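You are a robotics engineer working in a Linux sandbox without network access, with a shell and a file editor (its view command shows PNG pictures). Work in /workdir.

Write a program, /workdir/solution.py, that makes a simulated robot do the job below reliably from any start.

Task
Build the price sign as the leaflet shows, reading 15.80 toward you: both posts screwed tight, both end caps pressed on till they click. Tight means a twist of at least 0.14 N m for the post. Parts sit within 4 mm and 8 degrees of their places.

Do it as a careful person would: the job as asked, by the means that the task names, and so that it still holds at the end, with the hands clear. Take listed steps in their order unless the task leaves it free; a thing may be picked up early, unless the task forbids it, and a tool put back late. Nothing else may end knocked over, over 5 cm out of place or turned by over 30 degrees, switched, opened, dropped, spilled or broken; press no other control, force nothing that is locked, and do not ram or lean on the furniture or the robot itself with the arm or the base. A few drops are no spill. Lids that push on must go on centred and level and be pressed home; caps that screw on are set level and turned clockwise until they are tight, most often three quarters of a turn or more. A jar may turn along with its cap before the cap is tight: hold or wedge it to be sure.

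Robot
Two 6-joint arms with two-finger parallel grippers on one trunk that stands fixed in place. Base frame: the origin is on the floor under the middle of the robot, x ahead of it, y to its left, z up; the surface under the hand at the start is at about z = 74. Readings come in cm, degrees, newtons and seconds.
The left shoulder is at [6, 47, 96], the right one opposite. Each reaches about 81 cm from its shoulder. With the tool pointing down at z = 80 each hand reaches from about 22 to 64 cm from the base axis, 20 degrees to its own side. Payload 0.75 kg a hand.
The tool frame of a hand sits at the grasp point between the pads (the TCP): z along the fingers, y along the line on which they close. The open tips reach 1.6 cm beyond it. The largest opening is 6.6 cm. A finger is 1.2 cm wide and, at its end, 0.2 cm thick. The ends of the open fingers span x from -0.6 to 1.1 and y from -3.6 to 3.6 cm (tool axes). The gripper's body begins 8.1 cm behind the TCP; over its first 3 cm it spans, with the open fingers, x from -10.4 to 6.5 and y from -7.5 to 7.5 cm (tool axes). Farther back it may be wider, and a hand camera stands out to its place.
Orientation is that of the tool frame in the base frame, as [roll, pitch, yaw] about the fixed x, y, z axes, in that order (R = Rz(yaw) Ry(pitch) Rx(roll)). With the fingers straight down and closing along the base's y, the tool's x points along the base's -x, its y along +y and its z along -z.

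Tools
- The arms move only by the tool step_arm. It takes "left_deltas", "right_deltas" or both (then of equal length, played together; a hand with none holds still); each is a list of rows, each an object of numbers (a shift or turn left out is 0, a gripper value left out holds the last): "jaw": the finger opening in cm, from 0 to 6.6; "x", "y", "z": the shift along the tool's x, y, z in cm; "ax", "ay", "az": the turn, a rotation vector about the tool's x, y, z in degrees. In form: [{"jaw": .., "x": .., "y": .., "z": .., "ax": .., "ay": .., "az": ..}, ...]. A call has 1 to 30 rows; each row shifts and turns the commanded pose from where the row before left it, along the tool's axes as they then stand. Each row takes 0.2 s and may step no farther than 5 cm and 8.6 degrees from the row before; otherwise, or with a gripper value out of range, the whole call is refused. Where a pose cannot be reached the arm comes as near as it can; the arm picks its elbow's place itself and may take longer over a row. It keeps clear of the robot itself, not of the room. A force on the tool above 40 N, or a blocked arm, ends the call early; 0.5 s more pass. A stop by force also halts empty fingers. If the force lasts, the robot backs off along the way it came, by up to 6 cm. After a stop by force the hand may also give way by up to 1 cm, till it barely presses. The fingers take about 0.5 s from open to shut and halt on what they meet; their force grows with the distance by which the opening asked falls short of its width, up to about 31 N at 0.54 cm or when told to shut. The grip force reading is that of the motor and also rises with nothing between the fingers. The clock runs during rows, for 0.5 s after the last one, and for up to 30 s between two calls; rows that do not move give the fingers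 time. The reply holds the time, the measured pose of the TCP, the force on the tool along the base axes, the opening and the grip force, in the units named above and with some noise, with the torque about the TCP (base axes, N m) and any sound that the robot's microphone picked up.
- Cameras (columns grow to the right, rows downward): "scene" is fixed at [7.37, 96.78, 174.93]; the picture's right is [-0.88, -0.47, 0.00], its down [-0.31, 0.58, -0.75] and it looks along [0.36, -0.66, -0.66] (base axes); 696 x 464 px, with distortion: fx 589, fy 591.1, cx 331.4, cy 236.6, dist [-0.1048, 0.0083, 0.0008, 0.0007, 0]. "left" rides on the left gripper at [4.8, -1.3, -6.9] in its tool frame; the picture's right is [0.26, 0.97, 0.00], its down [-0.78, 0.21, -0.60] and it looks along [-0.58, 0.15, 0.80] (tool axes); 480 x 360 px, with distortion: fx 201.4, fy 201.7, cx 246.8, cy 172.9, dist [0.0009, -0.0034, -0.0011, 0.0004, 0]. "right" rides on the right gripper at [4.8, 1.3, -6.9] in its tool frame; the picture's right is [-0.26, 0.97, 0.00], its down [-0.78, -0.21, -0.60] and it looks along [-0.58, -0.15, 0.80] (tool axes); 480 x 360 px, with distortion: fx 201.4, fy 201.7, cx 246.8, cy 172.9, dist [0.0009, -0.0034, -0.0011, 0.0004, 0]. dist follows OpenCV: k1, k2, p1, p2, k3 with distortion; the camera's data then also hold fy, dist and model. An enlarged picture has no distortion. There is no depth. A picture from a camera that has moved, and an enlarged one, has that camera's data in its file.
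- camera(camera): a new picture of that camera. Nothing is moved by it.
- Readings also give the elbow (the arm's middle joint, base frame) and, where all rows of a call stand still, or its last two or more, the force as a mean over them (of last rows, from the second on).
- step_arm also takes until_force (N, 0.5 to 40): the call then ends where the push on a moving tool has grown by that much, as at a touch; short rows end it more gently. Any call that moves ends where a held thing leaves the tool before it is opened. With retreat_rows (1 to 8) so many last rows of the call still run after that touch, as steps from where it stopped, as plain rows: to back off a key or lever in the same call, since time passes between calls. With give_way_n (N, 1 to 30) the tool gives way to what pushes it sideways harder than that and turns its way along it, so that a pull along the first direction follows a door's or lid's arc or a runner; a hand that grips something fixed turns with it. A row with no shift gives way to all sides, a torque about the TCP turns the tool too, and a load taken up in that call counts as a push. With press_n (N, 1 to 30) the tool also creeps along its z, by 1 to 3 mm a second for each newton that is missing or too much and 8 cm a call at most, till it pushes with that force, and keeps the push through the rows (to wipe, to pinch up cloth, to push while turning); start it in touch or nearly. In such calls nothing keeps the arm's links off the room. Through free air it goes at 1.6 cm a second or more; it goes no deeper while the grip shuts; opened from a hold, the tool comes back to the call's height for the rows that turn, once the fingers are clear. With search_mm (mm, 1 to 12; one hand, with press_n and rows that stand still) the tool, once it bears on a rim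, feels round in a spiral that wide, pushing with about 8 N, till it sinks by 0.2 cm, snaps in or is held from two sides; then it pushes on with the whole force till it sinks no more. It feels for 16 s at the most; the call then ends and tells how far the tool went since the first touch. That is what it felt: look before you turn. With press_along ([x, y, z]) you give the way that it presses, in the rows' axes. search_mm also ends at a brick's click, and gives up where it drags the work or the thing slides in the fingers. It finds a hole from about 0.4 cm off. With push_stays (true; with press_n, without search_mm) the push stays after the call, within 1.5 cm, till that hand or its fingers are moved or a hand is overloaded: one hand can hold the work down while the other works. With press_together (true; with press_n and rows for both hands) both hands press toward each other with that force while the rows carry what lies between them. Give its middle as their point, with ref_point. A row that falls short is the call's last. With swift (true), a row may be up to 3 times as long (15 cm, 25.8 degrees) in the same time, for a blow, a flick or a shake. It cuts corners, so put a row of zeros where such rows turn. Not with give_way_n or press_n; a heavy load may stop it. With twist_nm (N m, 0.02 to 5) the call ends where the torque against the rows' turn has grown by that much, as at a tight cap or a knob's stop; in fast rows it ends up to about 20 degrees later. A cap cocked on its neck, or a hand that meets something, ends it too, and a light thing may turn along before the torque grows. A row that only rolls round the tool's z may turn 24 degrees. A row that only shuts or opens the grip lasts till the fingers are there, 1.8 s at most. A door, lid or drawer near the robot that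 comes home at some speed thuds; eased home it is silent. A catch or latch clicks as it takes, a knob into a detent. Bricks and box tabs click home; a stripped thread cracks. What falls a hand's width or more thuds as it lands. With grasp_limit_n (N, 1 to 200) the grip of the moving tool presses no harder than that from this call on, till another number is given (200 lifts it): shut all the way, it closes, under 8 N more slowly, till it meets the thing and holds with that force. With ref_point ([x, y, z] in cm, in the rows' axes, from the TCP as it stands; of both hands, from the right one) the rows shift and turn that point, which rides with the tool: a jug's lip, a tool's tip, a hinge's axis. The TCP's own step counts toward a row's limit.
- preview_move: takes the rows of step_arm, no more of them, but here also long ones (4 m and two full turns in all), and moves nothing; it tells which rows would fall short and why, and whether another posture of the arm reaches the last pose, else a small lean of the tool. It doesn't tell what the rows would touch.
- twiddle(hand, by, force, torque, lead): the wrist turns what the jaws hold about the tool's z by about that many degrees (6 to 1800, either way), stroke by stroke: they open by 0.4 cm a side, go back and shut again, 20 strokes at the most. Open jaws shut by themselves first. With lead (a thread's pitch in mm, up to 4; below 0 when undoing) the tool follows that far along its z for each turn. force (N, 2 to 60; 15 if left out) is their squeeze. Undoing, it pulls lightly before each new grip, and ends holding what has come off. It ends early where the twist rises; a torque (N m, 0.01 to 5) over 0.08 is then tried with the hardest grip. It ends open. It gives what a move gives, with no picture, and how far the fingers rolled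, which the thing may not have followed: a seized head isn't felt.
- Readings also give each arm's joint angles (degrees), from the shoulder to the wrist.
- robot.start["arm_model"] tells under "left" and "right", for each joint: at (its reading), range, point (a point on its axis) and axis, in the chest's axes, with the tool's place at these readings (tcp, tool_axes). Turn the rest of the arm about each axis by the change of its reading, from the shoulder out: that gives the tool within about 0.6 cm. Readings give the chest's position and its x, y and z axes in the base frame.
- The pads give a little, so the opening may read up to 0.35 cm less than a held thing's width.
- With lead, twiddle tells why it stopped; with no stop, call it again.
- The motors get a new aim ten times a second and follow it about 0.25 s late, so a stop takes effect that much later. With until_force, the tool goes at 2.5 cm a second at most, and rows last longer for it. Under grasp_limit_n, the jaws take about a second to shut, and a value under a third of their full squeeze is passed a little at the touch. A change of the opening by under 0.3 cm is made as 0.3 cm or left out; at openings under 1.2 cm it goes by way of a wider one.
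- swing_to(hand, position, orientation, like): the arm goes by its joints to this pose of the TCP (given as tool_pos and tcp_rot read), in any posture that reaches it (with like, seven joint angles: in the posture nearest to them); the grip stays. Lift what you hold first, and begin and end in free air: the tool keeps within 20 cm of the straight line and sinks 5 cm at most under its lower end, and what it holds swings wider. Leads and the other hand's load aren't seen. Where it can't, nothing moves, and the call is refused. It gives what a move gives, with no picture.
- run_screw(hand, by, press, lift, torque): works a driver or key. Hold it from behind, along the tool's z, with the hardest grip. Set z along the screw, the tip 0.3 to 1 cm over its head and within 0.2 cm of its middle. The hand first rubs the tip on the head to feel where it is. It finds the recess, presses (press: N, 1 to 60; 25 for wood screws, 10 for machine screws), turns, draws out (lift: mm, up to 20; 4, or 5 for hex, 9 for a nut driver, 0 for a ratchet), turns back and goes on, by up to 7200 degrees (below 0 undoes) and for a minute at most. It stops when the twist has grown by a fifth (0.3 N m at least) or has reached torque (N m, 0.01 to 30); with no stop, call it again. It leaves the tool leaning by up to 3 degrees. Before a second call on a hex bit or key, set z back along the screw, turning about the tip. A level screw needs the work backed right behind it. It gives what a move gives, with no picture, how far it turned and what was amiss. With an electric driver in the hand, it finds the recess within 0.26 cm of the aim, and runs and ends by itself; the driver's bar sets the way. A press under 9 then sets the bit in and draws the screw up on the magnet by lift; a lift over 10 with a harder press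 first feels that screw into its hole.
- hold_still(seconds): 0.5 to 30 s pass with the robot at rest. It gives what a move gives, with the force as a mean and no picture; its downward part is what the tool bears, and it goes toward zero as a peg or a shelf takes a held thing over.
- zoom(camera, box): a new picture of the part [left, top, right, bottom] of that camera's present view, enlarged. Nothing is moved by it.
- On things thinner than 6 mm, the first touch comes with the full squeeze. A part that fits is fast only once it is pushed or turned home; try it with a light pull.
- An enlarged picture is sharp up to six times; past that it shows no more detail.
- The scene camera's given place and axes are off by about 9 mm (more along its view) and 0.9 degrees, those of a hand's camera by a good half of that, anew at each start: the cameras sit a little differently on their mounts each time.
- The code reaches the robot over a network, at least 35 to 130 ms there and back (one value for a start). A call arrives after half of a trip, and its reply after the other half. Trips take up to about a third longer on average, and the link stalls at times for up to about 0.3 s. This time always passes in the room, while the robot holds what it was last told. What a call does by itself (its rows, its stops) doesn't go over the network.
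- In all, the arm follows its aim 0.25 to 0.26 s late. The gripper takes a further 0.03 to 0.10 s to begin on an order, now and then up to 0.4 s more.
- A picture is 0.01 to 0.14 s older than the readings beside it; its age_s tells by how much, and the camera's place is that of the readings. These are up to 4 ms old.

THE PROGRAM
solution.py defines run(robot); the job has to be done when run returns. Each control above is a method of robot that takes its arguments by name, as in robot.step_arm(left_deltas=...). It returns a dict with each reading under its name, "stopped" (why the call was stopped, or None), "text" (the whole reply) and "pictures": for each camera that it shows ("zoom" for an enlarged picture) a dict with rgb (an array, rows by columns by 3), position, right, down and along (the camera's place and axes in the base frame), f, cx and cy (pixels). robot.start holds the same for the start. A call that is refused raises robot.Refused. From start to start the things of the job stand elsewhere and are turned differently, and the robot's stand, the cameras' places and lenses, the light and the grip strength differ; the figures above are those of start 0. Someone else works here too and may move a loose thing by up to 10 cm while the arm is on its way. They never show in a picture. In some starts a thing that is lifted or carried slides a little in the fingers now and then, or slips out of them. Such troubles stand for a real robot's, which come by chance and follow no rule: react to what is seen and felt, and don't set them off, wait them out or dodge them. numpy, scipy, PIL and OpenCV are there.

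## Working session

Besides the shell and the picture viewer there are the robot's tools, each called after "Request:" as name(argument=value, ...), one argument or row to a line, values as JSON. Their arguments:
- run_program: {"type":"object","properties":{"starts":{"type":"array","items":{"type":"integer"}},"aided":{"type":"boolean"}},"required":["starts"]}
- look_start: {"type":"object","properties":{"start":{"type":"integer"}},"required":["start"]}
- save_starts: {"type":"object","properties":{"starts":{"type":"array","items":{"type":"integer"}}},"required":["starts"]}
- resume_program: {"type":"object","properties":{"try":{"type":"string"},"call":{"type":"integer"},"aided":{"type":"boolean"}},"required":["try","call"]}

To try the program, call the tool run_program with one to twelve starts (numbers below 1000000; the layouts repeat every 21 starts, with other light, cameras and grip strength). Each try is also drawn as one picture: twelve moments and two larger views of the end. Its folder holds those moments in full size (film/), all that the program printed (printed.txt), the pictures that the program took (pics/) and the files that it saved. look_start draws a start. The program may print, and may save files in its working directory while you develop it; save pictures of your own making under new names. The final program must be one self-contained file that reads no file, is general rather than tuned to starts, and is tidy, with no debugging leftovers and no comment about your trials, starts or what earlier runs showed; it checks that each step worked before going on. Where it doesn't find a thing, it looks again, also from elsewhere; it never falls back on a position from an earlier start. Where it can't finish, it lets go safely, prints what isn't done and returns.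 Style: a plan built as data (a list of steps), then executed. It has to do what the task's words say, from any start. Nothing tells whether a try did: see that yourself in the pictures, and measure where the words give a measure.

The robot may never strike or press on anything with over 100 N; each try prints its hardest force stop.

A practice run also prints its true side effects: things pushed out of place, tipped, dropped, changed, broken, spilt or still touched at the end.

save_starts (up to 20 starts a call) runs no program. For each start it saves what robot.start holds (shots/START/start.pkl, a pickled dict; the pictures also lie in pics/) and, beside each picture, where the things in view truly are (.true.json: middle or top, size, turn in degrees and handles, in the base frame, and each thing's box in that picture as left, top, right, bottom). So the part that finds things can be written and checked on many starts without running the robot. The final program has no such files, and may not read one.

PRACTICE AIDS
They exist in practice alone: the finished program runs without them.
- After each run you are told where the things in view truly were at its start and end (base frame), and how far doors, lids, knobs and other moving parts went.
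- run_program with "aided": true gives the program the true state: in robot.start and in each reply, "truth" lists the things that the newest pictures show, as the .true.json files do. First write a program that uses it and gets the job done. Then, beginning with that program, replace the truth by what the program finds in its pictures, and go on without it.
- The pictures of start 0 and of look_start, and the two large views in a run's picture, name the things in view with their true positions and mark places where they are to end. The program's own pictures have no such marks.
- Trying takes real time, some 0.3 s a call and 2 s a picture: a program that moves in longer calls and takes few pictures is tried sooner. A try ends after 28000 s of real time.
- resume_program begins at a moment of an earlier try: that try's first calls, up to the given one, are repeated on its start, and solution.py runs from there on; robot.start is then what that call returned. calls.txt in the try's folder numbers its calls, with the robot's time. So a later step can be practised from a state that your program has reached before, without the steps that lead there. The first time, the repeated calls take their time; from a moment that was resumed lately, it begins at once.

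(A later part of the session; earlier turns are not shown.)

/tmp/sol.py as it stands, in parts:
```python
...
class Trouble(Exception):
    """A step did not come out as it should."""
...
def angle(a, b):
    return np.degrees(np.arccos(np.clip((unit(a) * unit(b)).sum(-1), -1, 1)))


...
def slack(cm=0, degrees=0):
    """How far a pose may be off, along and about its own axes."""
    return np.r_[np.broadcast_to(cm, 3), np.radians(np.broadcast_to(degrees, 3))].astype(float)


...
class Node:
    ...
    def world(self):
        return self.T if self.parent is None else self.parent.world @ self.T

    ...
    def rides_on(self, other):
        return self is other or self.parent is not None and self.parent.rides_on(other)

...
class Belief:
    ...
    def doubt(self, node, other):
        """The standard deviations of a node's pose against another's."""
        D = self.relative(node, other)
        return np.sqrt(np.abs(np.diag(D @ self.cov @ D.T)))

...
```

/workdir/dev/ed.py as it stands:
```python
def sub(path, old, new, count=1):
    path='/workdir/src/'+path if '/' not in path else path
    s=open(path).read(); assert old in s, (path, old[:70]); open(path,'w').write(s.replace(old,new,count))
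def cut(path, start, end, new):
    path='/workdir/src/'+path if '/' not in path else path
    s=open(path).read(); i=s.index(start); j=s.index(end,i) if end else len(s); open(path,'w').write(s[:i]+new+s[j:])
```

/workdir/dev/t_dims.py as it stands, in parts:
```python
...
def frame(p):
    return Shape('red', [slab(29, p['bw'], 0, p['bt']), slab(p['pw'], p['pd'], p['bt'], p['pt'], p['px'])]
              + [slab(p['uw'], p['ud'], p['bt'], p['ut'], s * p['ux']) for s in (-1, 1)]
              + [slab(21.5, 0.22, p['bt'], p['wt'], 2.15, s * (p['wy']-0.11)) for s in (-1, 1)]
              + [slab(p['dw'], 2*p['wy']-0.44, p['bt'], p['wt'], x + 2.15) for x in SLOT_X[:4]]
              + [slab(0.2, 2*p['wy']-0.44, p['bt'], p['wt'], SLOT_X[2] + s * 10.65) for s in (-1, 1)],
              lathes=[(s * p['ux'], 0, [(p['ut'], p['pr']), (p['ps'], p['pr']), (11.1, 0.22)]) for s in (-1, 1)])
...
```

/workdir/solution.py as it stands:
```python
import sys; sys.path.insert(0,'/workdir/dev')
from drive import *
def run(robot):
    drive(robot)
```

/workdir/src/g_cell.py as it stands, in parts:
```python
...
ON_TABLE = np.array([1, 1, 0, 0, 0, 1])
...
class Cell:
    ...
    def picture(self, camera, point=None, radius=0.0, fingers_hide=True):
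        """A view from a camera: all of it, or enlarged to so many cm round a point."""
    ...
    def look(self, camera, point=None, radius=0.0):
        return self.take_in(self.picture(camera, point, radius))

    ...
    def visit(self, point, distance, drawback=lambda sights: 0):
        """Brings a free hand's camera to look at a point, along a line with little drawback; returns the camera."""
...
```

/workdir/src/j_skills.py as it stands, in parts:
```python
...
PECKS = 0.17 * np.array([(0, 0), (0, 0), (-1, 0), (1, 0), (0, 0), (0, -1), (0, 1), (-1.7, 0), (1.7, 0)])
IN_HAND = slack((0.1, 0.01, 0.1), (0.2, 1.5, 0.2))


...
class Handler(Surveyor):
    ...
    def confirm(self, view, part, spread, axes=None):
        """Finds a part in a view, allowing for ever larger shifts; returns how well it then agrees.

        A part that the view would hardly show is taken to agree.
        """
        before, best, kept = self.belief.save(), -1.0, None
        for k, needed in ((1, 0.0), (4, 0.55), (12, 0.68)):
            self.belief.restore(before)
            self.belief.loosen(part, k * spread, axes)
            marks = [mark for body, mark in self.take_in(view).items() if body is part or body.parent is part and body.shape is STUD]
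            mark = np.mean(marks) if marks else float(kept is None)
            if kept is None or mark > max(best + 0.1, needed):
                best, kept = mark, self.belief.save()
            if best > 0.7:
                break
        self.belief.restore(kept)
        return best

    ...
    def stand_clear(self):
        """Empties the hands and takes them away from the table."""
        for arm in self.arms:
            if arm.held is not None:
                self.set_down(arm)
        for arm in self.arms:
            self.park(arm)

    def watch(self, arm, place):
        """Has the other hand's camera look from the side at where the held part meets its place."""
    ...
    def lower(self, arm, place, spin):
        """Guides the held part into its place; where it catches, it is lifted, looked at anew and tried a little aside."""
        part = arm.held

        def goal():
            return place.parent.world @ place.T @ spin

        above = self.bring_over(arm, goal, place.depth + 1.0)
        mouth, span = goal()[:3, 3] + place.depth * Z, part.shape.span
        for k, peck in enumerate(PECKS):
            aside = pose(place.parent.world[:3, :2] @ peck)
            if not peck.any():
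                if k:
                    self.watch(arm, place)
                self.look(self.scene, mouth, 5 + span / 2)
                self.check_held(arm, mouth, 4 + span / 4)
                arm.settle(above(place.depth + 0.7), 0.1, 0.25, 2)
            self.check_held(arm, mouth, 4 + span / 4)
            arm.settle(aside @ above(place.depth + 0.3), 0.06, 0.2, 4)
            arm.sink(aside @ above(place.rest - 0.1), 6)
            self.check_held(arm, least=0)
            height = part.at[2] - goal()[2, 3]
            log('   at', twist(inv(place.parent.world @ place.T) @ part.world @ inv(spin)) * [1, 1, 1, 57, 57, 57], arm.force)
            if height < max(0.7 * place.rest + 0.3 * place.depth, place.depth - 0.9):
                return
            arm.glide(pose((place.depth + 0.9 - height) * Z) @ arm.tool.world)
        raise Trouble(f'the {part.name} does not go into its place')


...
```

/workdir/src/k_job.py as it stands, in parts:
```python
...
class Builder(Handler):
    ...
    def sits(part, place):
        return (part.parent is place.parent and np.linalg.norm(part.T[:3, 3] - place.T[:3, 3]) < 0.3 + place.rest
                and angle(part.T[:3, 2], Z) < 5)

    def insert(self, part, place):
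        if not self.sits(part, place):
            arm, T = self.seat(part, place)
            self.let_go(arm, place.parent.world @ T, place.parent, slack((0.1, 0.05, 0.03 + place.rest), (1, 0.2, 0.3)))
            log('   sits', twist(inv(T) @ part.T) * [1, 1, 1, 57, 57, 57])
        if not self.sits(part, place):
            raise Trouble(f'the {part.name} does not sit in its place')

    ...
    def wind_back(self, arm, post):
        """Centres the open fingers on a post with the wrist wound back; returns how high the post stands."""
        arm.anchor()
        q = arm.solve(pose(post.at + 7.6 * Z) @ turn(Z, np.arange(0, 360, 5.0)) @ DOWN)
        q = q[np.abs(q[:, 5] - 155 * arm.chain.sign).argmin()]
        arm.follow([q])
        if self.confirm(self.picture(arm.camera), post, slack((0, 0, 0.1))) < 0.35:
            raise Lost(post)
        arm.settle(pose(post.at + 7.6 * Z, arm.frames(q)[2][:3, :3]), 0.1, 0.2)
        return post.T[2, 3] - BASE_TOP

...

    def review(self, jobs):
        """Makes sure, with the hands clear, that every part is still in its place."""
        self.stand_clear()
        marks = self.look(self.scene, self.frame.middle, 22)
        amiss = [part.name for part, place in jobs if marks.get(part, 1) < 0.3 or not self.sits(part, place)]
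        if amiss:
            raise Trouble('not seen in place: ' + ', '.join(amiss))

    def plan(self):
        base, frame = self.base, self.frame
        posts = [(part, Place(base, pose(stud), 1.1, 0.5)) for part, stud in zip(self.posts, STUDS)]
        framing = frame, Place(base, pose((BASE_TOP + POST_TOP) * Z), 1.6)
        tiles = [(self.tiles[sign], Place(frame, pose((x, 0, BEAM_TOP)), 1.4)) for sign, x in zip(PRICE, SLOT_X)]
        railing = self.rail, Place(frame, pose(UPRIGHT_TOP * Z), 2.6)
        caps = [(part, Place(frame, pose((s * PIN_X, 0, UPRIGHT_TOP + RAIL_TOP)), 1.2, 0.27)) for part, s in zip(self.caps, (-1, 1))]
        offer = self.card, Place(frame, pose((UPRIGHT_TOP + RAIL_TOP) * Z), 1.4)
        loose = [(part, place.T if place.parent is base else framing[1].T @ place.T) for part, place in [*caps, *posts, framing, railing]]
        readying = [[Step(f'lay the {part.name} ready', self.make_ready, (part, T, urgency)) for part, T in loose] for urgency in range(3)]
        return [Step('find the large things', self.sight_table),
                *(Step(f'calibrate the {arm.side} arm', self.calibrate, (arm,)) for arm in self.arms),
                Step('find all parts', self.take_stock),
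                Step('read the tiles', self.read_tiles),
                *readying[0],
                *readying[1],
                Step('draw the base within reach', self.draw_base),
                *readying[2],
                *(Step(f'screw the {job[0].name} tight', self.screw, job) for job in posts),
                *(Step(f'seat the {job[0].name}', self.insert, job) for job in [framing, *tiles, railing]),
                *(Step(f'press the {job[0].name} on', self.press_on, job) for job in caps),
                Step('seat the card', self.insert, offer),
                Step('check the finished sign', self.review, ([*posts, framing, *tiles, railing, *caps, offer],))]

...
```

```bash
cd /workdir; awk '/^## .*screw the left/,/^## .*screw the right/' runs/047_start238/log.txt | grep -v "step_arm\]\|drag\|saved" | cut -c1-190 | head -40; cat src/f_arm.py
```

```text
## 24 screw the left post tight call 339 cpu 78 wall 695
  v078 [346] left f197 0.1s  (2)
  v079 [348] left f318 0.1s  (4)
   jaw 2.38 2.5 lean 0.16417209272349267 skew 0.0 q [  28.   16.  120.   -3.   46. -128.] at [-0.15  0.26  7.75]
!! TROUBLE screw the left post tight : the left post is not where it was
  v080 [360] scene f477 0.5s leaflet:0.65 card stand:0.73 card:0.56 flash:0.28 tile "1":0.69 tile "5":0.72 (21)
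  v081 [365] left f197 0.2s stud:0.58 (13)
   examine left post left [37.24 31.22 78.79] 75.0 1.0 [0.88 0.87]
  v082 [368] left f197 0.2s frame:0.43 stud:0.66 (11)
   examine left post left [37.21 31.19 78.8 ] 79.0 1.0 [0.9 0.9]
  v083 [372] left f197 0.1s  (2)
  v084 [374] left f316 0.1s  (4)
   jaw 2.38 2.5 lean 0.19094383025906364 skew 0.0 q [  28.   16.  120.   -3.   46. -134.] at [-0.15  0.26  7.75]
  v085 [378] left f197 0.1s left post:0.93 (2)
  v086 [383] left f197 0.1s left post:0.95 (3)
  v087 [385] scene f2454 0.1s left post:1.00 (3)
  v088 [386] left f381 0.1s left post:0.99 (2)
  v089 [387] left f381 0.1s left post:0.99 (2)
  v090 [397] left f197 0.1s left post:0.91 (3)
   at [ 0.13  0.12  1.11  0.25 -0.01  0.01] [-0.1  0.3 -2.5]
  v091 [401] right f197 0.2s tile "0":0.59 tile "9":0.47 left post:0.95 left cap:0.50 (9)
  v092 [402] right f525 0.1s left post:0.98 (4)
   watched from [ 0.23  0.84 -0.5 ] tool play [ 0.05 -0.13 -0.01  0.16 -0.08 -0.27]
  v093 [405] scene f2454 0.1s left post:1.00 (3)
  v094 [406] left f388 0.1s base:0.53 left post:0.98 (2)
  v095 [409] left f379 0.1s left post:0.98 (2)
  v096 [420] left f197 0.1s left post:0.86 (3)
   at [ 0.03  0.04  0.58 -0.1  -0.43  0.07] [-1.2  0.1 -2.2]
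  v097 [424] left f197 0.1s  (5)
   stroke h 0.57 2.45 [-0.04, 0.0, 0.06, 0.03, 0.0, 0.05, 0.1, 0.08, -0.04, 0.1] -143.0 [1.1 1.8 7.4]
  v098 [442] left f197 0.1s  (5)
   stroke h 0.47 2.45 [0.04, 0.03, 0.08, 0.05, 0.07, 0.09, 0.07, 0.07, 0.09, 0.05] -143.0 [ 1.8 -1.2 -1.6]
  v099 [463] left f197 0.1s  (5)
   stroke h 0.36 2.41 [0.07, 0.02, 0.03, 0.04, 0.1, 0.1, 0.05, 0.06, 0.03, 0.06] -143.0 [ 4.4 -5.   9.1]
  v100 [483] left f197 0.2s  (5)
   stroke h 0.25 2.45 [0.02, 0.05, 0.02, 0.08, 0.09, 0.08, 0.02, 0.03, 0.09, 0.08] -143.0 [-3.6  5.1  4.6]
  v101 [504] left f197 0.1s  (5)
   stroke h 0.14 2.45 [0.06, 0.08, 0.07, -0.03, 0.05, 0.01, 0.09, 0.26, 0.24] -113.0 [ 3.8 -4.2  1.4]
  v102 [524] left f197 0.1s  (5)
   stroke h 0.05 2.45 [0.17, 0.2, 0.33] 68.0 [-0.7  1.4  0.7]
from e_vision import *
# ---------------------------------------------------------------- moving an arm

PLAY = slack(0.08, 0.25)
COMPLIANCE = np.array([0.37, 0.21, 0.105, 2.3, 0.42, 6.0])  # of the joints, in degrees per N m


def camera_pose(picture):
    axes = np.c_[picture['right'], picture['down'], picture['along']]
    return pose(picture['position'], Rotation.from_matrix(axes).as_matrix())


class Arm:
    """One arm: its nodes in the belief, its readings and its motion."""

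    def __init__(self, robot, belief, side):
        self.robot, self.belief, self.side, self.chain = robot, belief, side, Chain(side)
        self.mount = belief.add(Node('shoulder', pose(self.chain.shoulder)), slack(0.3, 0.25))
        self.linkage = belief.add(Linkage(self.chain, self.mount), [1.3] * 6 + [0, 0.06, 0.1, 0, 0.3, 0])
        self.tool = belief.add(Node('tool', shape=PALM, parent=self.linkage), PLAY)
        self.fingers = [Node('finger', shape=finger_shape(s, FINGER), parent=self.tool) for s in (-1, 1)]
        self.tips = [Node('tip', shape=finger_shape(s, FINGER[-2:]), parent=self.tool) for s in (-1, 1)]
        self.limbs = [Node('limb', shape=LIMB), Node('limb', shape=LIMB), Node('pedestal', self.mount.T, PEDESTAL)]
        self.bodies = [self.tool, *self.fingers, *self.limbs]
        self.outline = exact_hand(self.chain.sign)
        self.held = self.measured = None
        self.clicks = self.troubles = self.grip_width = 0
        self.margin = 5.0  # how far the hand may be from where it is believed to be
        self.read(robot.start)
        self.aim = self.q
        mounting = inv(self.measured) @ camera_pose(robot.start['pictures'][side])
        self.camera = belief.add(Node(side, mounting, parent=self.tool), slack(0.5, 0.5))

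    def read(self, reply):
        R = Rotation.from_euler('xyz', reply[self.side + '_tcp_rot'], degrees=True).as_matrix()
        T = pose(reply[self.side + '_tool_pos'], R)
        if self.measured is not None:
            distance, turned = apart(self.measured, T)
            kept = np.exp(-distance / 25 - turned / 60)
            self.tool.T = untwist(kept * twist(self.tool.T))
            self.belief.fade(self.tool, kept)
            self.belief.loosen(self.tool, PLAY * np.sqrt(1 - kept ** 2))
        rounded, exact = np.delete(reply[self.side + '_joint angles'], 2), self.chain.solve(T)
        self.measured, self.q = T, exact if np.abs(exact - rounded).max() < 1 else rounded
        self.jaw, self.force = reply[self.side + '_gripper_width'], np.array(reply[self.side + '_ft_force'])
        self.linkage.read(self.q)
        for s, finger, tip in zip((-1, 1), self.fingers, self.tips):
            finger.T = tip.T = pose(s * self.jaw / 2 * Y)
        upper, fore = self.frames(self.q)[:2]
        self.limbs[0].T, self.limbs[1].T = upper @ aligning(Z, UPPER_ARM), fore

    def frames(self, q):
        """Where the upper arm, the forearm and the tool truly are at these readings."""
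        upper, fore, _, tool = self.chain.frames(q + self.linkage.error_at(q))
        mount = self.mount.T @ pose(-self.chain.shoulder)
        return mount @ upper, mount @ fore, mount @ tool @ self.tool.T

    def solve(self, T):
        """The readings at which the tool truly has this pose."""
        q = self.chain.solve(pose(self.chain.shoulder) @ inv(self.mount.T) @ T @ inv(self.tool.T))
        return q - self.linkage.error_at(q)

    def lags(self, q):
        """By how much the command has to lead a joint against gravity and friction: going down, and going up."""
        loads = self.chain.loads(q)
        sag = -(loads + (0, 3.5, 0, 0, 0, 0)) * (0, 0.11, 0.09, 0, 0.1, 0)
        friction = (0.14, 0.19, 0.2, 0.13, 0.18, 0.15) + np.abs(loads) * (0, 0.105, 0.055, 0, 0, 0)
        return np.array([sag - friction, sag + friction])

    def rows(self, aims):
        rows, A = [], self.chain.tool(self.aim)
        for B in self.chain.tool(np.array(aims)):
            distance, turned = apart(A, B)
            count = int(max(distance / 4.8, turned / 8.4)) + 1
            for C in between(A, B, np.arange(1, count + 1) / count):
                v = twist(inv(A) @ C)
                rows.append(dict(zip(('x', 'y', 'z', 'ax', 'ay', 'az'), map(float, np.r_[v[:3], np.degrees(v[3:])]))))
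                A = C
        return rows

    def call(self, control, **arguments):
        reply = getattr(self.robot, control)(**arguments)
        self.read(reply)
        self.clicks += any(line.startswith('heard') and ('snap' in line or 'click' in line) for line in reply['text'].splitlines())
        return reply

    def step(self, rows, **options):
        return self.call('step_arm', **{self.side + '_deltas': rows}, **options)

    def send(self, aims, jaw=None):
        rows = self.rows(aims)
        if jaw is not None:
            rows[0]['jaw'] = float(jaw)
        for i in range(0, len(rows), 30):
            some = rows[i:i + 30]
            forecast = self.robot.preview_move(**{self.side + '_deltas': some})['text'] if len(rows) > 8 else ''
            stopped = forecast if 'fall short' in forecast else self.step(some)['stopped']
            if stopped:
                self.anchor()
                raise Trouble(f'the {self.side} arm was stopped: {stopped}')
        self.aim = aims[-1]

    def anchor(self):
        """Gives the arm an absolute command where it stands, so that later rows start from a known pose."""
        self.aim = self.q + self.lags(self.q).mean(0)
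        T = self.chain.tool(self.aim)
        self.call('swing_to', hand=self.side, position=T[:3, 3].tolist(), like=np.insert(self.aim, 2, 0).tolist(),
                  orientation=Rotation.from_matrix(T[:3, :3]).as_euler('xyz', degrees=True).tolist())

    def aims_for(self, path):
        aims, lag = [], self.aim - self.q
        for before, q in zip([self.q, *path], path):
            down, up = self.lags(q)
            lag = np.where(q - before > 0.01, up, np.where(q - before < -0.01, down, lag))
            aims.append(q + lag)
        return aims

    def paced(self, waypoints, pace):
        """A path through joint waypoints in steps of at most pace cm, slower at both ends."""
        fine = np.vstack([np.linspace(a, b, 20, endpoint=False) for a, b in zip([self.q, *waypoints], waypoints)]
                         + [waypoints[-1]])
        T = self.chain.tool(fine)
        D = inv(T[:-1]) @ T[1:]
        turned = np.degrees(np.arccos(np.clip((np.trace(D, axis1=1, axis2=2) - 2) / 2, -1, 1)))
        cost = np.max([np.linalg.norm(D[:, :3, 3], axis=1) / pace, turned / 6.5, np.abs(np.diff(fine, axis=0)).max(1) / 8], 0)
        clock = np.r_[0, np.cumsum(cost + 1e-9)]
        count = int(clock[-1]) + 2
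        speed = np.minimum(np.minimum(np.arange(1, count + 1), np.arange(count, 0, -1)), 2.0)
        ticks = np.cumsum(speed) / speed.sum() * clock[-1]
        return np.stack([np.interp(ticks, clock, column) for column in fine.T], 1)

    def follow(self, waypoints, pace=3.5, jaw=None):
        path = self.paced(waypoints, pace)
        aims = self.aims_for(path)
        self.send(aims + aims[-1:], jaw)
        return path

    def line(self, T, start=None):
        """Joint waypoints along a straight line of the tool."""
        start = self.tool.world if start is None else start
        distance, turned = apart(start, T)
        count = int(max(distance / 1.5, turned / 6)) + 1
        return self.solve(between(start, T, np.arange(1, count + 1) / count))

    def glide(self, T, pace=1.2):
        waypoints = self.line(T)
        if joint_room(waypoints).min() < -4 or np.abs(np.diff([self.q, *waypoints], axis=0)).max() > 40:
            raise Trouble(f'the {self.side} arm cannot go straight there')
        self.follow(waypoints, pace)

    def nudge(self, T, gain=0.85):
        """One correction toward a nearby pose, with the friction of joints that turn back partly taken up."""
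        miss, (down, up) = self.solve(T) - self.q, self.lags(self.q)
        if not np.abs(miss).max() < 15:
            raise Trouble(f'the {self.side} arm cannot reach that pose')
        lag = np.clip(self.aim - self.q, down - 0.8, up + 0.8)
        middle, half = (up + down) / 2, (up - down) / 2 * (0.5, 0.75, 0.3, 0.5, 0.5, 0.5)
        dead = np.array([0.05, 0.06, 0.06, 0.12, 0.12, 0.15])
        lag = np.where(miss > dead, np.maximum(lag, middle + half), np.where(miss < -dead, np.minimum(lag, middle - half), lag))
        self.send([self.q + lag + gain * miss])

    def yielding(self, force):
        """By how much the command has to lead the joints for the tool to push with a force."""
        screws = np.degrees(self.chain.screws(self.q))
        return COMPLIANCE * ((screws[:3].T + np.cross(screws[3:].T, self.measured[:3, 3])) @ force) / 100

    def sink(self, T, most):
        """Lowers the tool to T, pushing ever harder with up to most N while it is held up; ends at a click.

        The push is commanded joint by joint, since a command below the tool would also shove it sideways.
        """
        per_newton, clicks, force, moved = self.yielding(-Z), self.clicks, 0.0, np.inf
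        for _ in range(30):
            height = self.tool.at[2] - T[2, 3]
            if height < 0.03 or self.clicks > clicks or moved < 0.1 and force > most or np.linalg.norm(self.force) > 34:
                break
            if moved < 0.1 or force > 8:
                self.send([self.aim + 2.5 * per_newton])
            else:
                self.nudge(pose(max(height - 0.35, -0.1) * Z) @ T, 1.0)
            moved = T[2, 3] + height - self.tool.at[2]
            force = (self.aim - self.q - self.lags(self.q)[1])[1] / per_newton[1]
            if most > 8: log('      sink', self.tool.at - T[:3, 3], '%.1f' % force, self.force, self.clicks)
        self.anchor()

    def settle(self, T, within=0.07, height=0.15, tries=5):
        for _ in range(tries):
            miss = T[:3, 3] - self.tool.at
            if np.hypot(*miss[:2]) < within and abs(miss[2]) < height and apart(T, self.tool.world)[1] < 7 * within:
                break
            self.nudge(T)

    def grip(self, jaw, **options):
        self.step([{'jaw': float(jaw)}], **options)
```

```bash
cd /workdir; python3 - <<'E'
import sys; sys.path.insert(0,'dev')
from ed import *
sub('j_skills.py',"if body is part or body.parent is part and body.shape is STUD]","if body is part or part is self.base and body.rides_on(part)]")
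sub('j_skills.py',"if best > 0.7:","if best > 0.8:")
sub('j_skills.py',"""IN_HAND = slack((0.1, 0.01, 0.1), (0.2, 1.5, 0.2))
""","""IN_HAND, NUDGED = slack((0.1, 0.01, 0.1), (0.2, 1.5, 0.2)), slack(0.05, 0.2) * ON_TABLE
""")
sub('j_skills.py',"""                if k:
                    self.watch(arm, place)
""","""                self.confirm(self.picture(arm.camera), self.base, NUDGED)
                if k:
                    self.watch(arm, place)
""")
sub('k_job.py',"""        if self.confirm(self.picture(arm.camera), post, slack((0, 0, 0.1))) < 0.35:
""","""        view = self.picture(arm.camera)
        self.confirm(view, self.base, 2 * NUDGED)
        if self.confirm(view, post, slack((0, 0, 0.1))) < 0.35:
""")
cut('k_job.py',"    def review(self, jobs):","    def plan(self):",'''    def review(self, jobs):
        """Makes sure that every part is still in its place, from close by where the scene camera leaves a doubt."""
        self.stand_clear()
        marks = self.look(self.scene, self.frame.middle, 22)
        for part, place in jobs:
            mark = marks.get(part, 1)
            if mark < 0.3 and (camera := self.visit(part.middle, 26, lambda sights: angle(sights, self.base.world[:3, 1]))):
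                mark = self.confirm(self.picture(camera), part, slack(0.02, 0.1))
            if mark < 0.3 or not self.sits(part, place):
                raise Trouble(f'the {part.name} is not seen in its place')
        self.stand_clear()

''')
E
cat src/h_grasps.py; cat dev/build.py
```

```text
from g_cell import *
import functools
from scipy.spatial import ConvexHull
# ---------------------------------------------------------------- ways to hold and move the parts

BACK_OFF, RISE, GAP = 4.0, 3.6, 1.6
Grasps = namedtuple('Grasps', 'tools openings costs')
Move = namedtuple('Move', 'cost arm tool opening square width spin away', defaults=[np.eye(4), -Z])


class Kind:
    """A kind of part: its shape, the ways to hold it and the ways it can rest on the table.

    Each hold is (closing axis, width, points to pinch, how far the tips reach past them, cost); the tool may
    come at the point from any direction across the closing axis. Grasps that a symmetry of the part turns
    into each other form a family. A part that is hard to reach may be taken askew by one of the skews, about
    its x axis: it then turns as the fingers close.
    """

    def __init__(self, shape, holds, centre, symmetry=1, ups=(Z,), skews=()):
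        self.shape, self.skews = shape, skews
        self.spins = turn(Z, np.arange(symmetry) * 360 / symmetry)
        rows = []
        for closing, width, points, depth, cost in holds:
            spheres = hand_spheres(width + GAP)
            for point, sign, swing in itertools.product(points, (-1, 1), np.arange(0, 360, 7.5)):
                along = apply(turn(closing, swing), -X if closing[2] else -Z)
                T = pose(point + depth * along, np.c_[np.cross(sign * closing, along), sign * closing, along]) @ pose(-TIP)
                if (shape.distance(apply(T, spheres[:, :3])) - spheres[:, 3]).min() > 0:
                    rows.append((T, point, width, cost, np.cross(closing, point - centre)))
        self.plain, self.points, widths, costs, levers = map(np.array, zip(*rows))
        self.family = np.repeat(np.arange(len(rows)), symmetry)
        self.widths, self.costs, self.tools = widths[self.family], costs[self.family], self.skewed(0)
        self.levers = (self.spins[:, :3, :3] @ levers[:, None, :, None]).reshape(-1, 3)
        self.rests = []
        for up in ups:
            R = aligning(up, Z)
            points = apply(R, np.vstack(shape.hulls))
            self.rests.append(pose(np.r_[-apply(R, shape.middle)[:2], -points[:, 2].min()]) @ R)

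    def skewed(self, degrees):
        return (self.spins @ (about(self.points, turn(X, degrees)) @ self.plain)[:, None]).reshape(-1, 4, 4)

    def by_family(self, costs):
        return costs.reshape(*costs.shape[:-1], -1, len(self.spins)).min(-1)


def along_x(xs, z):
    return [np.array([x, 0, z]) for x in xs]


KINDS = {
    'post': Kind(POST, [(Y, 2.5, [z * Z for z in (1.6, 3.0, 4.2, 5.4, 6.8)], 0.65, 0), (Y, 2.5, [2.4 * Z, 5.8 * Z], 0.25, 2)],
                 4.1 * Z, 24, (Z, X), (15, 30, 42)),
    'cap': Kind(CAP, [(Y, 2.2, [1.1 * Z], 0.55, 0)], 1.1 * Z, 24, (Z, X, -Z)),
    'tile': Kind(TILE, [(Y, 1.0, along_x((-0.7, 0, 0.7), 5.0), 0.8, 0), (X, 3.6, [z * Z for z in (1.5, 3.1, 4.7)], 0.1, 1)],
                 3.1 * Z, 1, (Z, Y, -Y, X, -X, -Z), (6,)),
    'frame': Kind(FRAME, [(Y, 2.8, along_x((-4.5, -2.5, -0.6, 1.5, 3.5), 1.2), 0.55, 0)], (-0.6, 0, 2.4), 1, (Z, Y, -Y), (8,)),
    'rail': Kind(RAIL, [(Y, 2.8, along_x((0, 2, 4, 6), 0.9), 0.4, 0)], 0.9 * Z, 2, (Z, Y), (8, 16)),
    'card': Kind(CARD, [(Y, 0.5, along_x((-2.5, 0, 2.5), 6.0), 1.0, 0)], 3.75 * Z, 1, (Z,), (4, 8, 12, 16, 19, 22, 25)),
}
FROM_ABOVE = (KINDS['post'].tools[:, 2, 2] < -0.999) & (KINDS['post'].tools[:, 2, 3] > 7)


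class Part(Node):
    """A thing that gets carried."""

    def __init__(self, name, kind):
        super().__init__(name, shape=kind.shape)
        self.kind, self.seats, self.ready = kind, {}, False


@functools.lru_cache
def hand_extremes(jaw):
    spheres = hand_spheres(jaw)
    return spheres[ConvexHull(spheres[:, :3]).vertices]


def berth(P):
    """How far a part with these points has to stay from where the hands work on the sign."""
    return 2.5 + 0.4 * (P[..., 2].max(-1) - TABLE)


def stations(T):
    """The tool's poses at a grasp, backed off from it, and lifted from it."""
    return np.stack([T, T @ pose(-BACK_OFF * Z), pose(RISE * Z) @ T])


def reach_costs(cell, kind, T, tools):
    """By arm and grasp: what it costs to hold a part at T; infinite where that is out of reach."""
    tools = T @ tools
    lean, wrists = angle(tools[:, :3, 2], -Z), tools[:, :3, 3] - HAND * tools[:, :3, 2]
    fair = lean < 80
    for width in np.unique(kind.widths):
        chosen, spheres = np.flatnonzero(fair & (kind.widths == width)), hand_extremes(width + GAP)
        fair[chosen] = (tools[chosen, 2, :3] @ spheres[:, :3].T - spheres[:, 3]).min(1) + tools[chosen, 2, 3] > TABLE
    room, bend = np.full((2, 2, len(tools)), -1.0)
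    for a, arm in enumerate(cell.arms):
        near = fair & (np.linalg.norm(wrists - arm.chain.shoulder, axis=1) < 61)
        q = arm.solve(stations(tools[near]))
        room[a, near], bend[a, near] = joint_room(q).min(0), q[0, :, 2]
    comfort = 3 / (room.clip(0) + 1.5) + (42 / bend) ** 2 + (36 / bend) ** 8 + (lean / 40) ** 2 + (kind.levers @ T[2, :3] / 3) ** 2
    return np.where(room > 0, comfort + kind.costs, np.inf)


def grasps_at(cell, part, T, among=True, crowded=True, skew=0):
    """The grasps of a part at T, with the nearness of other things in their costs if it is crowded there."""
    kind, slant = part.kind, np.radians(abs(skew))
    tools, openings = kind.skewed(skew), kind.widths / np.cos(slant) + 1.3 * np.tan(slant) + GAP
    costs = np.where(among, reach_costs(cell, kind, T, tools), np.inf)
    for (a, arm), opening, k in itertools.product(enumerate(cell.arms), np.unique(openings), range(3)):
        chosen = np.flatnonzero(np.isfinite(costs[a]) & (openings == opening))
        if len(chosen):
            skip = [part, *cell.other(arm).bodies] + ([] if crowded else cell.things)
            gaps = cell.clearance(arm, arm.solve(stations(T @ tools[chosen])[k]), opening, skip=skip, tips=4.0)
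            costs[a, chosen] += np.where(gaps > 0, 0.25 / (gaps.clip(0) + 0.15), np.inf)
    return Grasps(tools, openings, costs)


def fitting_grasps(cell, part, T, crowded=True):
    """The grasps with which a part can be fitted at T, where a stretched arm is too coarse."""
    grasps = grasps_at(cell, part, T, FROM_ABOVE if part.shape is POST else True, crowded)
    for arm, costs in zip(cell.arms, grasps.costs):
        costs += np.nan_to_num((48 / arm.solve(T @ grasps.tools)[:, 2]) ** 4)
    return grasps


def grasps_now(cell, part):
    """The grasps of a part where it is, askew only if there is no good straight one; None if there is none."""
    kind, arm = part.kind, cell.holder(part)
    if arm is not None:
        costs = np.full((2, len(kind.tools)), np.inf)
        costs[cell.arms.index(arm), (((kind.tools - inv(part.T)) * (3, 3, 3, 1)) ** 2).sum((1, 2)).argmin()] = 0
        return Grasps(kind.tools, kind.widths + GAP, costs)
    best, least = None, np.inf
    for skew in (0, *(s * size for size in kind.skews for s in (1, -1))):
        risk = skew and 2 + 3 * abs(skew) / max(kind.skews)
        if risk + 2 < least:
            grasps = grasps_at(cell, part, part.world, skew=skew)
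            if grasps.costs.min() + risk < least:
                best, least = grasps, grasps.costs.min() + risk
    return best


def best_move(cell, kind, start, end):
    """The cheapest way to take a part by one of the grasps start and leave it by one of the grasps end."""
    total = kind.by_family(start.costs) + kind.by_family(end.costs)
    a, family = np.unravel_index(total.argmin(), total.shape)
    first, last = (np.where(kind.family == family, grasps.costs[a], np.inf).argmin() for grasps in (start, end))
    return Move(total.min(), cell.arms[a], start.tools[first], start.openings[first], kind.tools[first], kind.widths[first],
                kind.tools[last] @ inv(kind.tools[first]))


def tight_move(cell, part):
    """The roomiest way to take a hemmed-in part, sought round the usual grasps with the hand's exact outline."""
    kind, W, draw = part.kind, part.world, cell.random
    length = np.eye(3)[np.argmax(part.shape.high - part.shape.low)]
    room = cell.table.from_outlines(cell.outlines(part))
    room_needed = min(0.5, cell.table.at(room, apply(W, part.shape.footing)).min())
    skew, twirl = max(kind.skews, default=0) * (part.parent is None), 8 * (len(kind.spins) > 2)
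    # slide along the part, turn about its axis, swing, draw back, skew, open wider, come in steeper
    low, high = np.array([(-0.7, 0.7), (-twirl, twirl), (-4, 4), (0, 1), (-skew, skew), (0.5, GAP), (0, 1)]).T

    def moves(k, v):
        spin = turn(Z, v[:, 1]) @ kind.spins[k % len(kind.spins)] @ pose(v[:, :1] * length)
        plain, point, slant = kind.plain[kind.family[k]], kind.points[kind.family[k]], np.radians(np.abs(v[:, 4]))
        spare = (np.linalg.norm((plain @ np.r_[TIP, 1])[:, :3] - point, axis=1, keepdims=True) - 0.3).clip(0)
        square = spin @ plain @ about(TIP, turn(Y, v[:, 2])) @ pose(-spare * v[:, 3:4] * Z)
        askew = about((spin[:, :3, :3] @ point[..., None])[..., 0] + spin[:, :3, 3], turn(W[2, :3], v[:, 4]))
        tools, widths = askew @ square, kind.widths[k]
        along = (widths / 2 * np.tan(slant) + 0.4)[:, None] * length
        pads = [point + v[:, :1] * length + s * along + (widths[:, None] / 2 - 0.15) * plain[:, :3, 1] for s in (-1, 1)]
        turned = W @ askew
        footing = part.shape.footing @ turned[:, :3, :3].transpose(0, 2, 1) + turned[:, None, :3, 3]
        fair = (np.max([part.shape.distance(P) for P in pads], 0) < 0) & (cell.table.at(room, footing).min(1) >= room_needed)
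        away = 1.3 * unit((1 - v[:, 6:]) * -Z + v[:, 6:] * (W @ tools)[:, 2, :3])
        return fair, tools, np.minimum(widths / np.cos(slant) + np.tan(slant) + v[:, 5], OPEN), square, widths, away

    best = Move(0.0, *[None] * 5)
    for arm in 2 * cell.arms:
        k, v = draw.integers(len(kind.tools), size=40000), draw.uniform(low, high, (40000, len(low)))
        for spread in np.geomspace(0.3, 0.03, 8):
            fair, tools, openings, square, widths, away = moves(k, v)
            T = W @ tools
            lowest = (T @ np.r_[TIP, 1])[:, 2] - openings / 2 * np.abs(T[:, 2, 1])
            chosen = np.flatnonzero(fair & (lowest > TABLE - spread) & (joint_room(arm.solve(T)) > -1 - 6 * spread))[:500]
            if not len(chosen):
                break
            q = arm.solve(np.array([T[chosen] @ pose(back * away[chosen]) for back in (0, 0.6, 1.5, BACK_OFF)]
                                   + [pose(RISE * Z) @ T[chosen]]))
            gaps = [cell.clearance(arm, np.nan_to_num(station), openings[chosen], skip=cell.other(arm).bodies, tips=3.0, hand=arm.outline)
                    for station in q[:4]]
            costs = (np.abs(v[chosen, 4]) / 400 - np.min(gaps, 0).clip(None, 1)
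                     + 0.3 * np.maximum(-1 - joint_room(q).min(0), 0) + 0.1 * np.maximum(30 - q[0, :, 2], 0))
            i = chosen[costs.argmin()]
            if costs.min() < best.cost:
                best = Move(costs.min(), arm, tools[i], openings[i], square[i], widths[i], away=away[i])
            parents = draw.choice(chosen[np.argsort(costs)[:12]], 900)
            k, v = k[parents], np.clip(v[parents] + spread * (high - low) * draw.normal(size=(900, len(low))), low, high)
    if best.arm is None:
        raise Trouble(f'the {part.name} is out of reach')
    return best


def free_spots(cell, part, zone, count):
    """Poses in which a part could rest on the table; what each costs to pass through, and to stay in."""
    table, draw = cell.table, cell.random
    T = (pose(draw.uniform((24, -56, TABLE), (60, 56, TABLE), (30 * count, 3))) @ turn(Z, draw.uniform(0, 360, 30 * count))
         @ draw.choice(part.kind.rests + part.kind.rests[:1], 30 * count))
    P = part.shape.footing @ T[:, :3, :3].transpose(0, 2, 1) + T[:, None, :3, 3]
    room, edge, aside = (table.at(distances, P).min(1) for distances in
                         (table.from_outlines(cell.outlines(part)), table.from_edge, table.from_outlines(zone)))
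    good = np.flatnonzero((room > 2.5) & (edge > 3))[:count]
    staying = np.where(aside > berth(P) + 1.5, 4 * (1 - soft(aside, 3, 10)), np.inf)
    return T[good], 3 + 8 / room[good] + 4 / edge[good] + angle(T[good, 2, :3], Z) / 60, staying[good]


def best_stop(cell, part, start, end, zone):
    """The first stop on the cheapest way over spots on the table to one of the grasps end: cost, pose and move."""
    kind = part.kind
    spots, passing, staying = free_spots(cell, part, zone, 300)
    holds = np.array([kind.by_family(reach_costs(cell, kind, T, kind.tools)) for T in spots]).reshape(len(spots), -1)
    first, last, checked = kind.by_family(start.costs).ravel(), kind.by_family(end.costs).ravel(), {}
    for _ in spots:
        rest = passing + staying + (holds + last).min(1)
        for _ in range(3):
            rest = np.minimum(rest, passing + (holds + (holds + rest[:, None]).min(0)).min(1))
        total = rest + (holds + first).min(1)
        k = total.argmin()
        if np.isinf(total[k]):
            break
        if k in checked:
            move = best_move(cell, kind, start, checked[k])
            return total[k], spots[k], move
        checked[k] = grasps_at(cell, part, spots[k])
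        holds[k] = kind.by_family(checked[k].costs).ravel()
    return np.inf, None, None
"""src/*.py -> one tidy file"""
import ast, glob, re, sys
out=[]
for f in sorted(glob.glob('/workdir/src/[a-k]_*.py')):
    L=[l for l in open(f).read().rstrip('\n').split('\n')]
    if not f.endswith('a_geometry.py'):
        while L[0].startswith(('from ','import ')): L.pop(0)
        L=['','']+L
    out+=[l for l in L if not re.match(r'\s*(if [^:]*: )?log\(',l) and not l.rstrip().endswith('# dev')]
s='\n'.join(out)+'\n'
s=s.replace('import itertools\n','import contextlib\nimport functools\nimport itertools\n',1)
s=s.replace('from scipy.spatial.transform','from scipy.optimize import linear_sum_assignment\nfrom scipy.sparse.csgraph import shortest_path\nfrom scipy.spatial import ConvexHull\nfrom scipy.spatial.transform',1)
ast.parse(s); assert 'log(' not in s
open(sys.argv[1] if len(sys.argv)>1 else '/workdir/solution.py','w').write(s)
print(len(s.split('\n')),'lines; longest',max(map(len,s.split('\n'))))
```

```bash
cd /workdir; python3 dev/build.py && python3 -c "import solution" && rm -rf src_bak6 && cp -r src src_bak6
```

```text
2322 lines; longest 141
```

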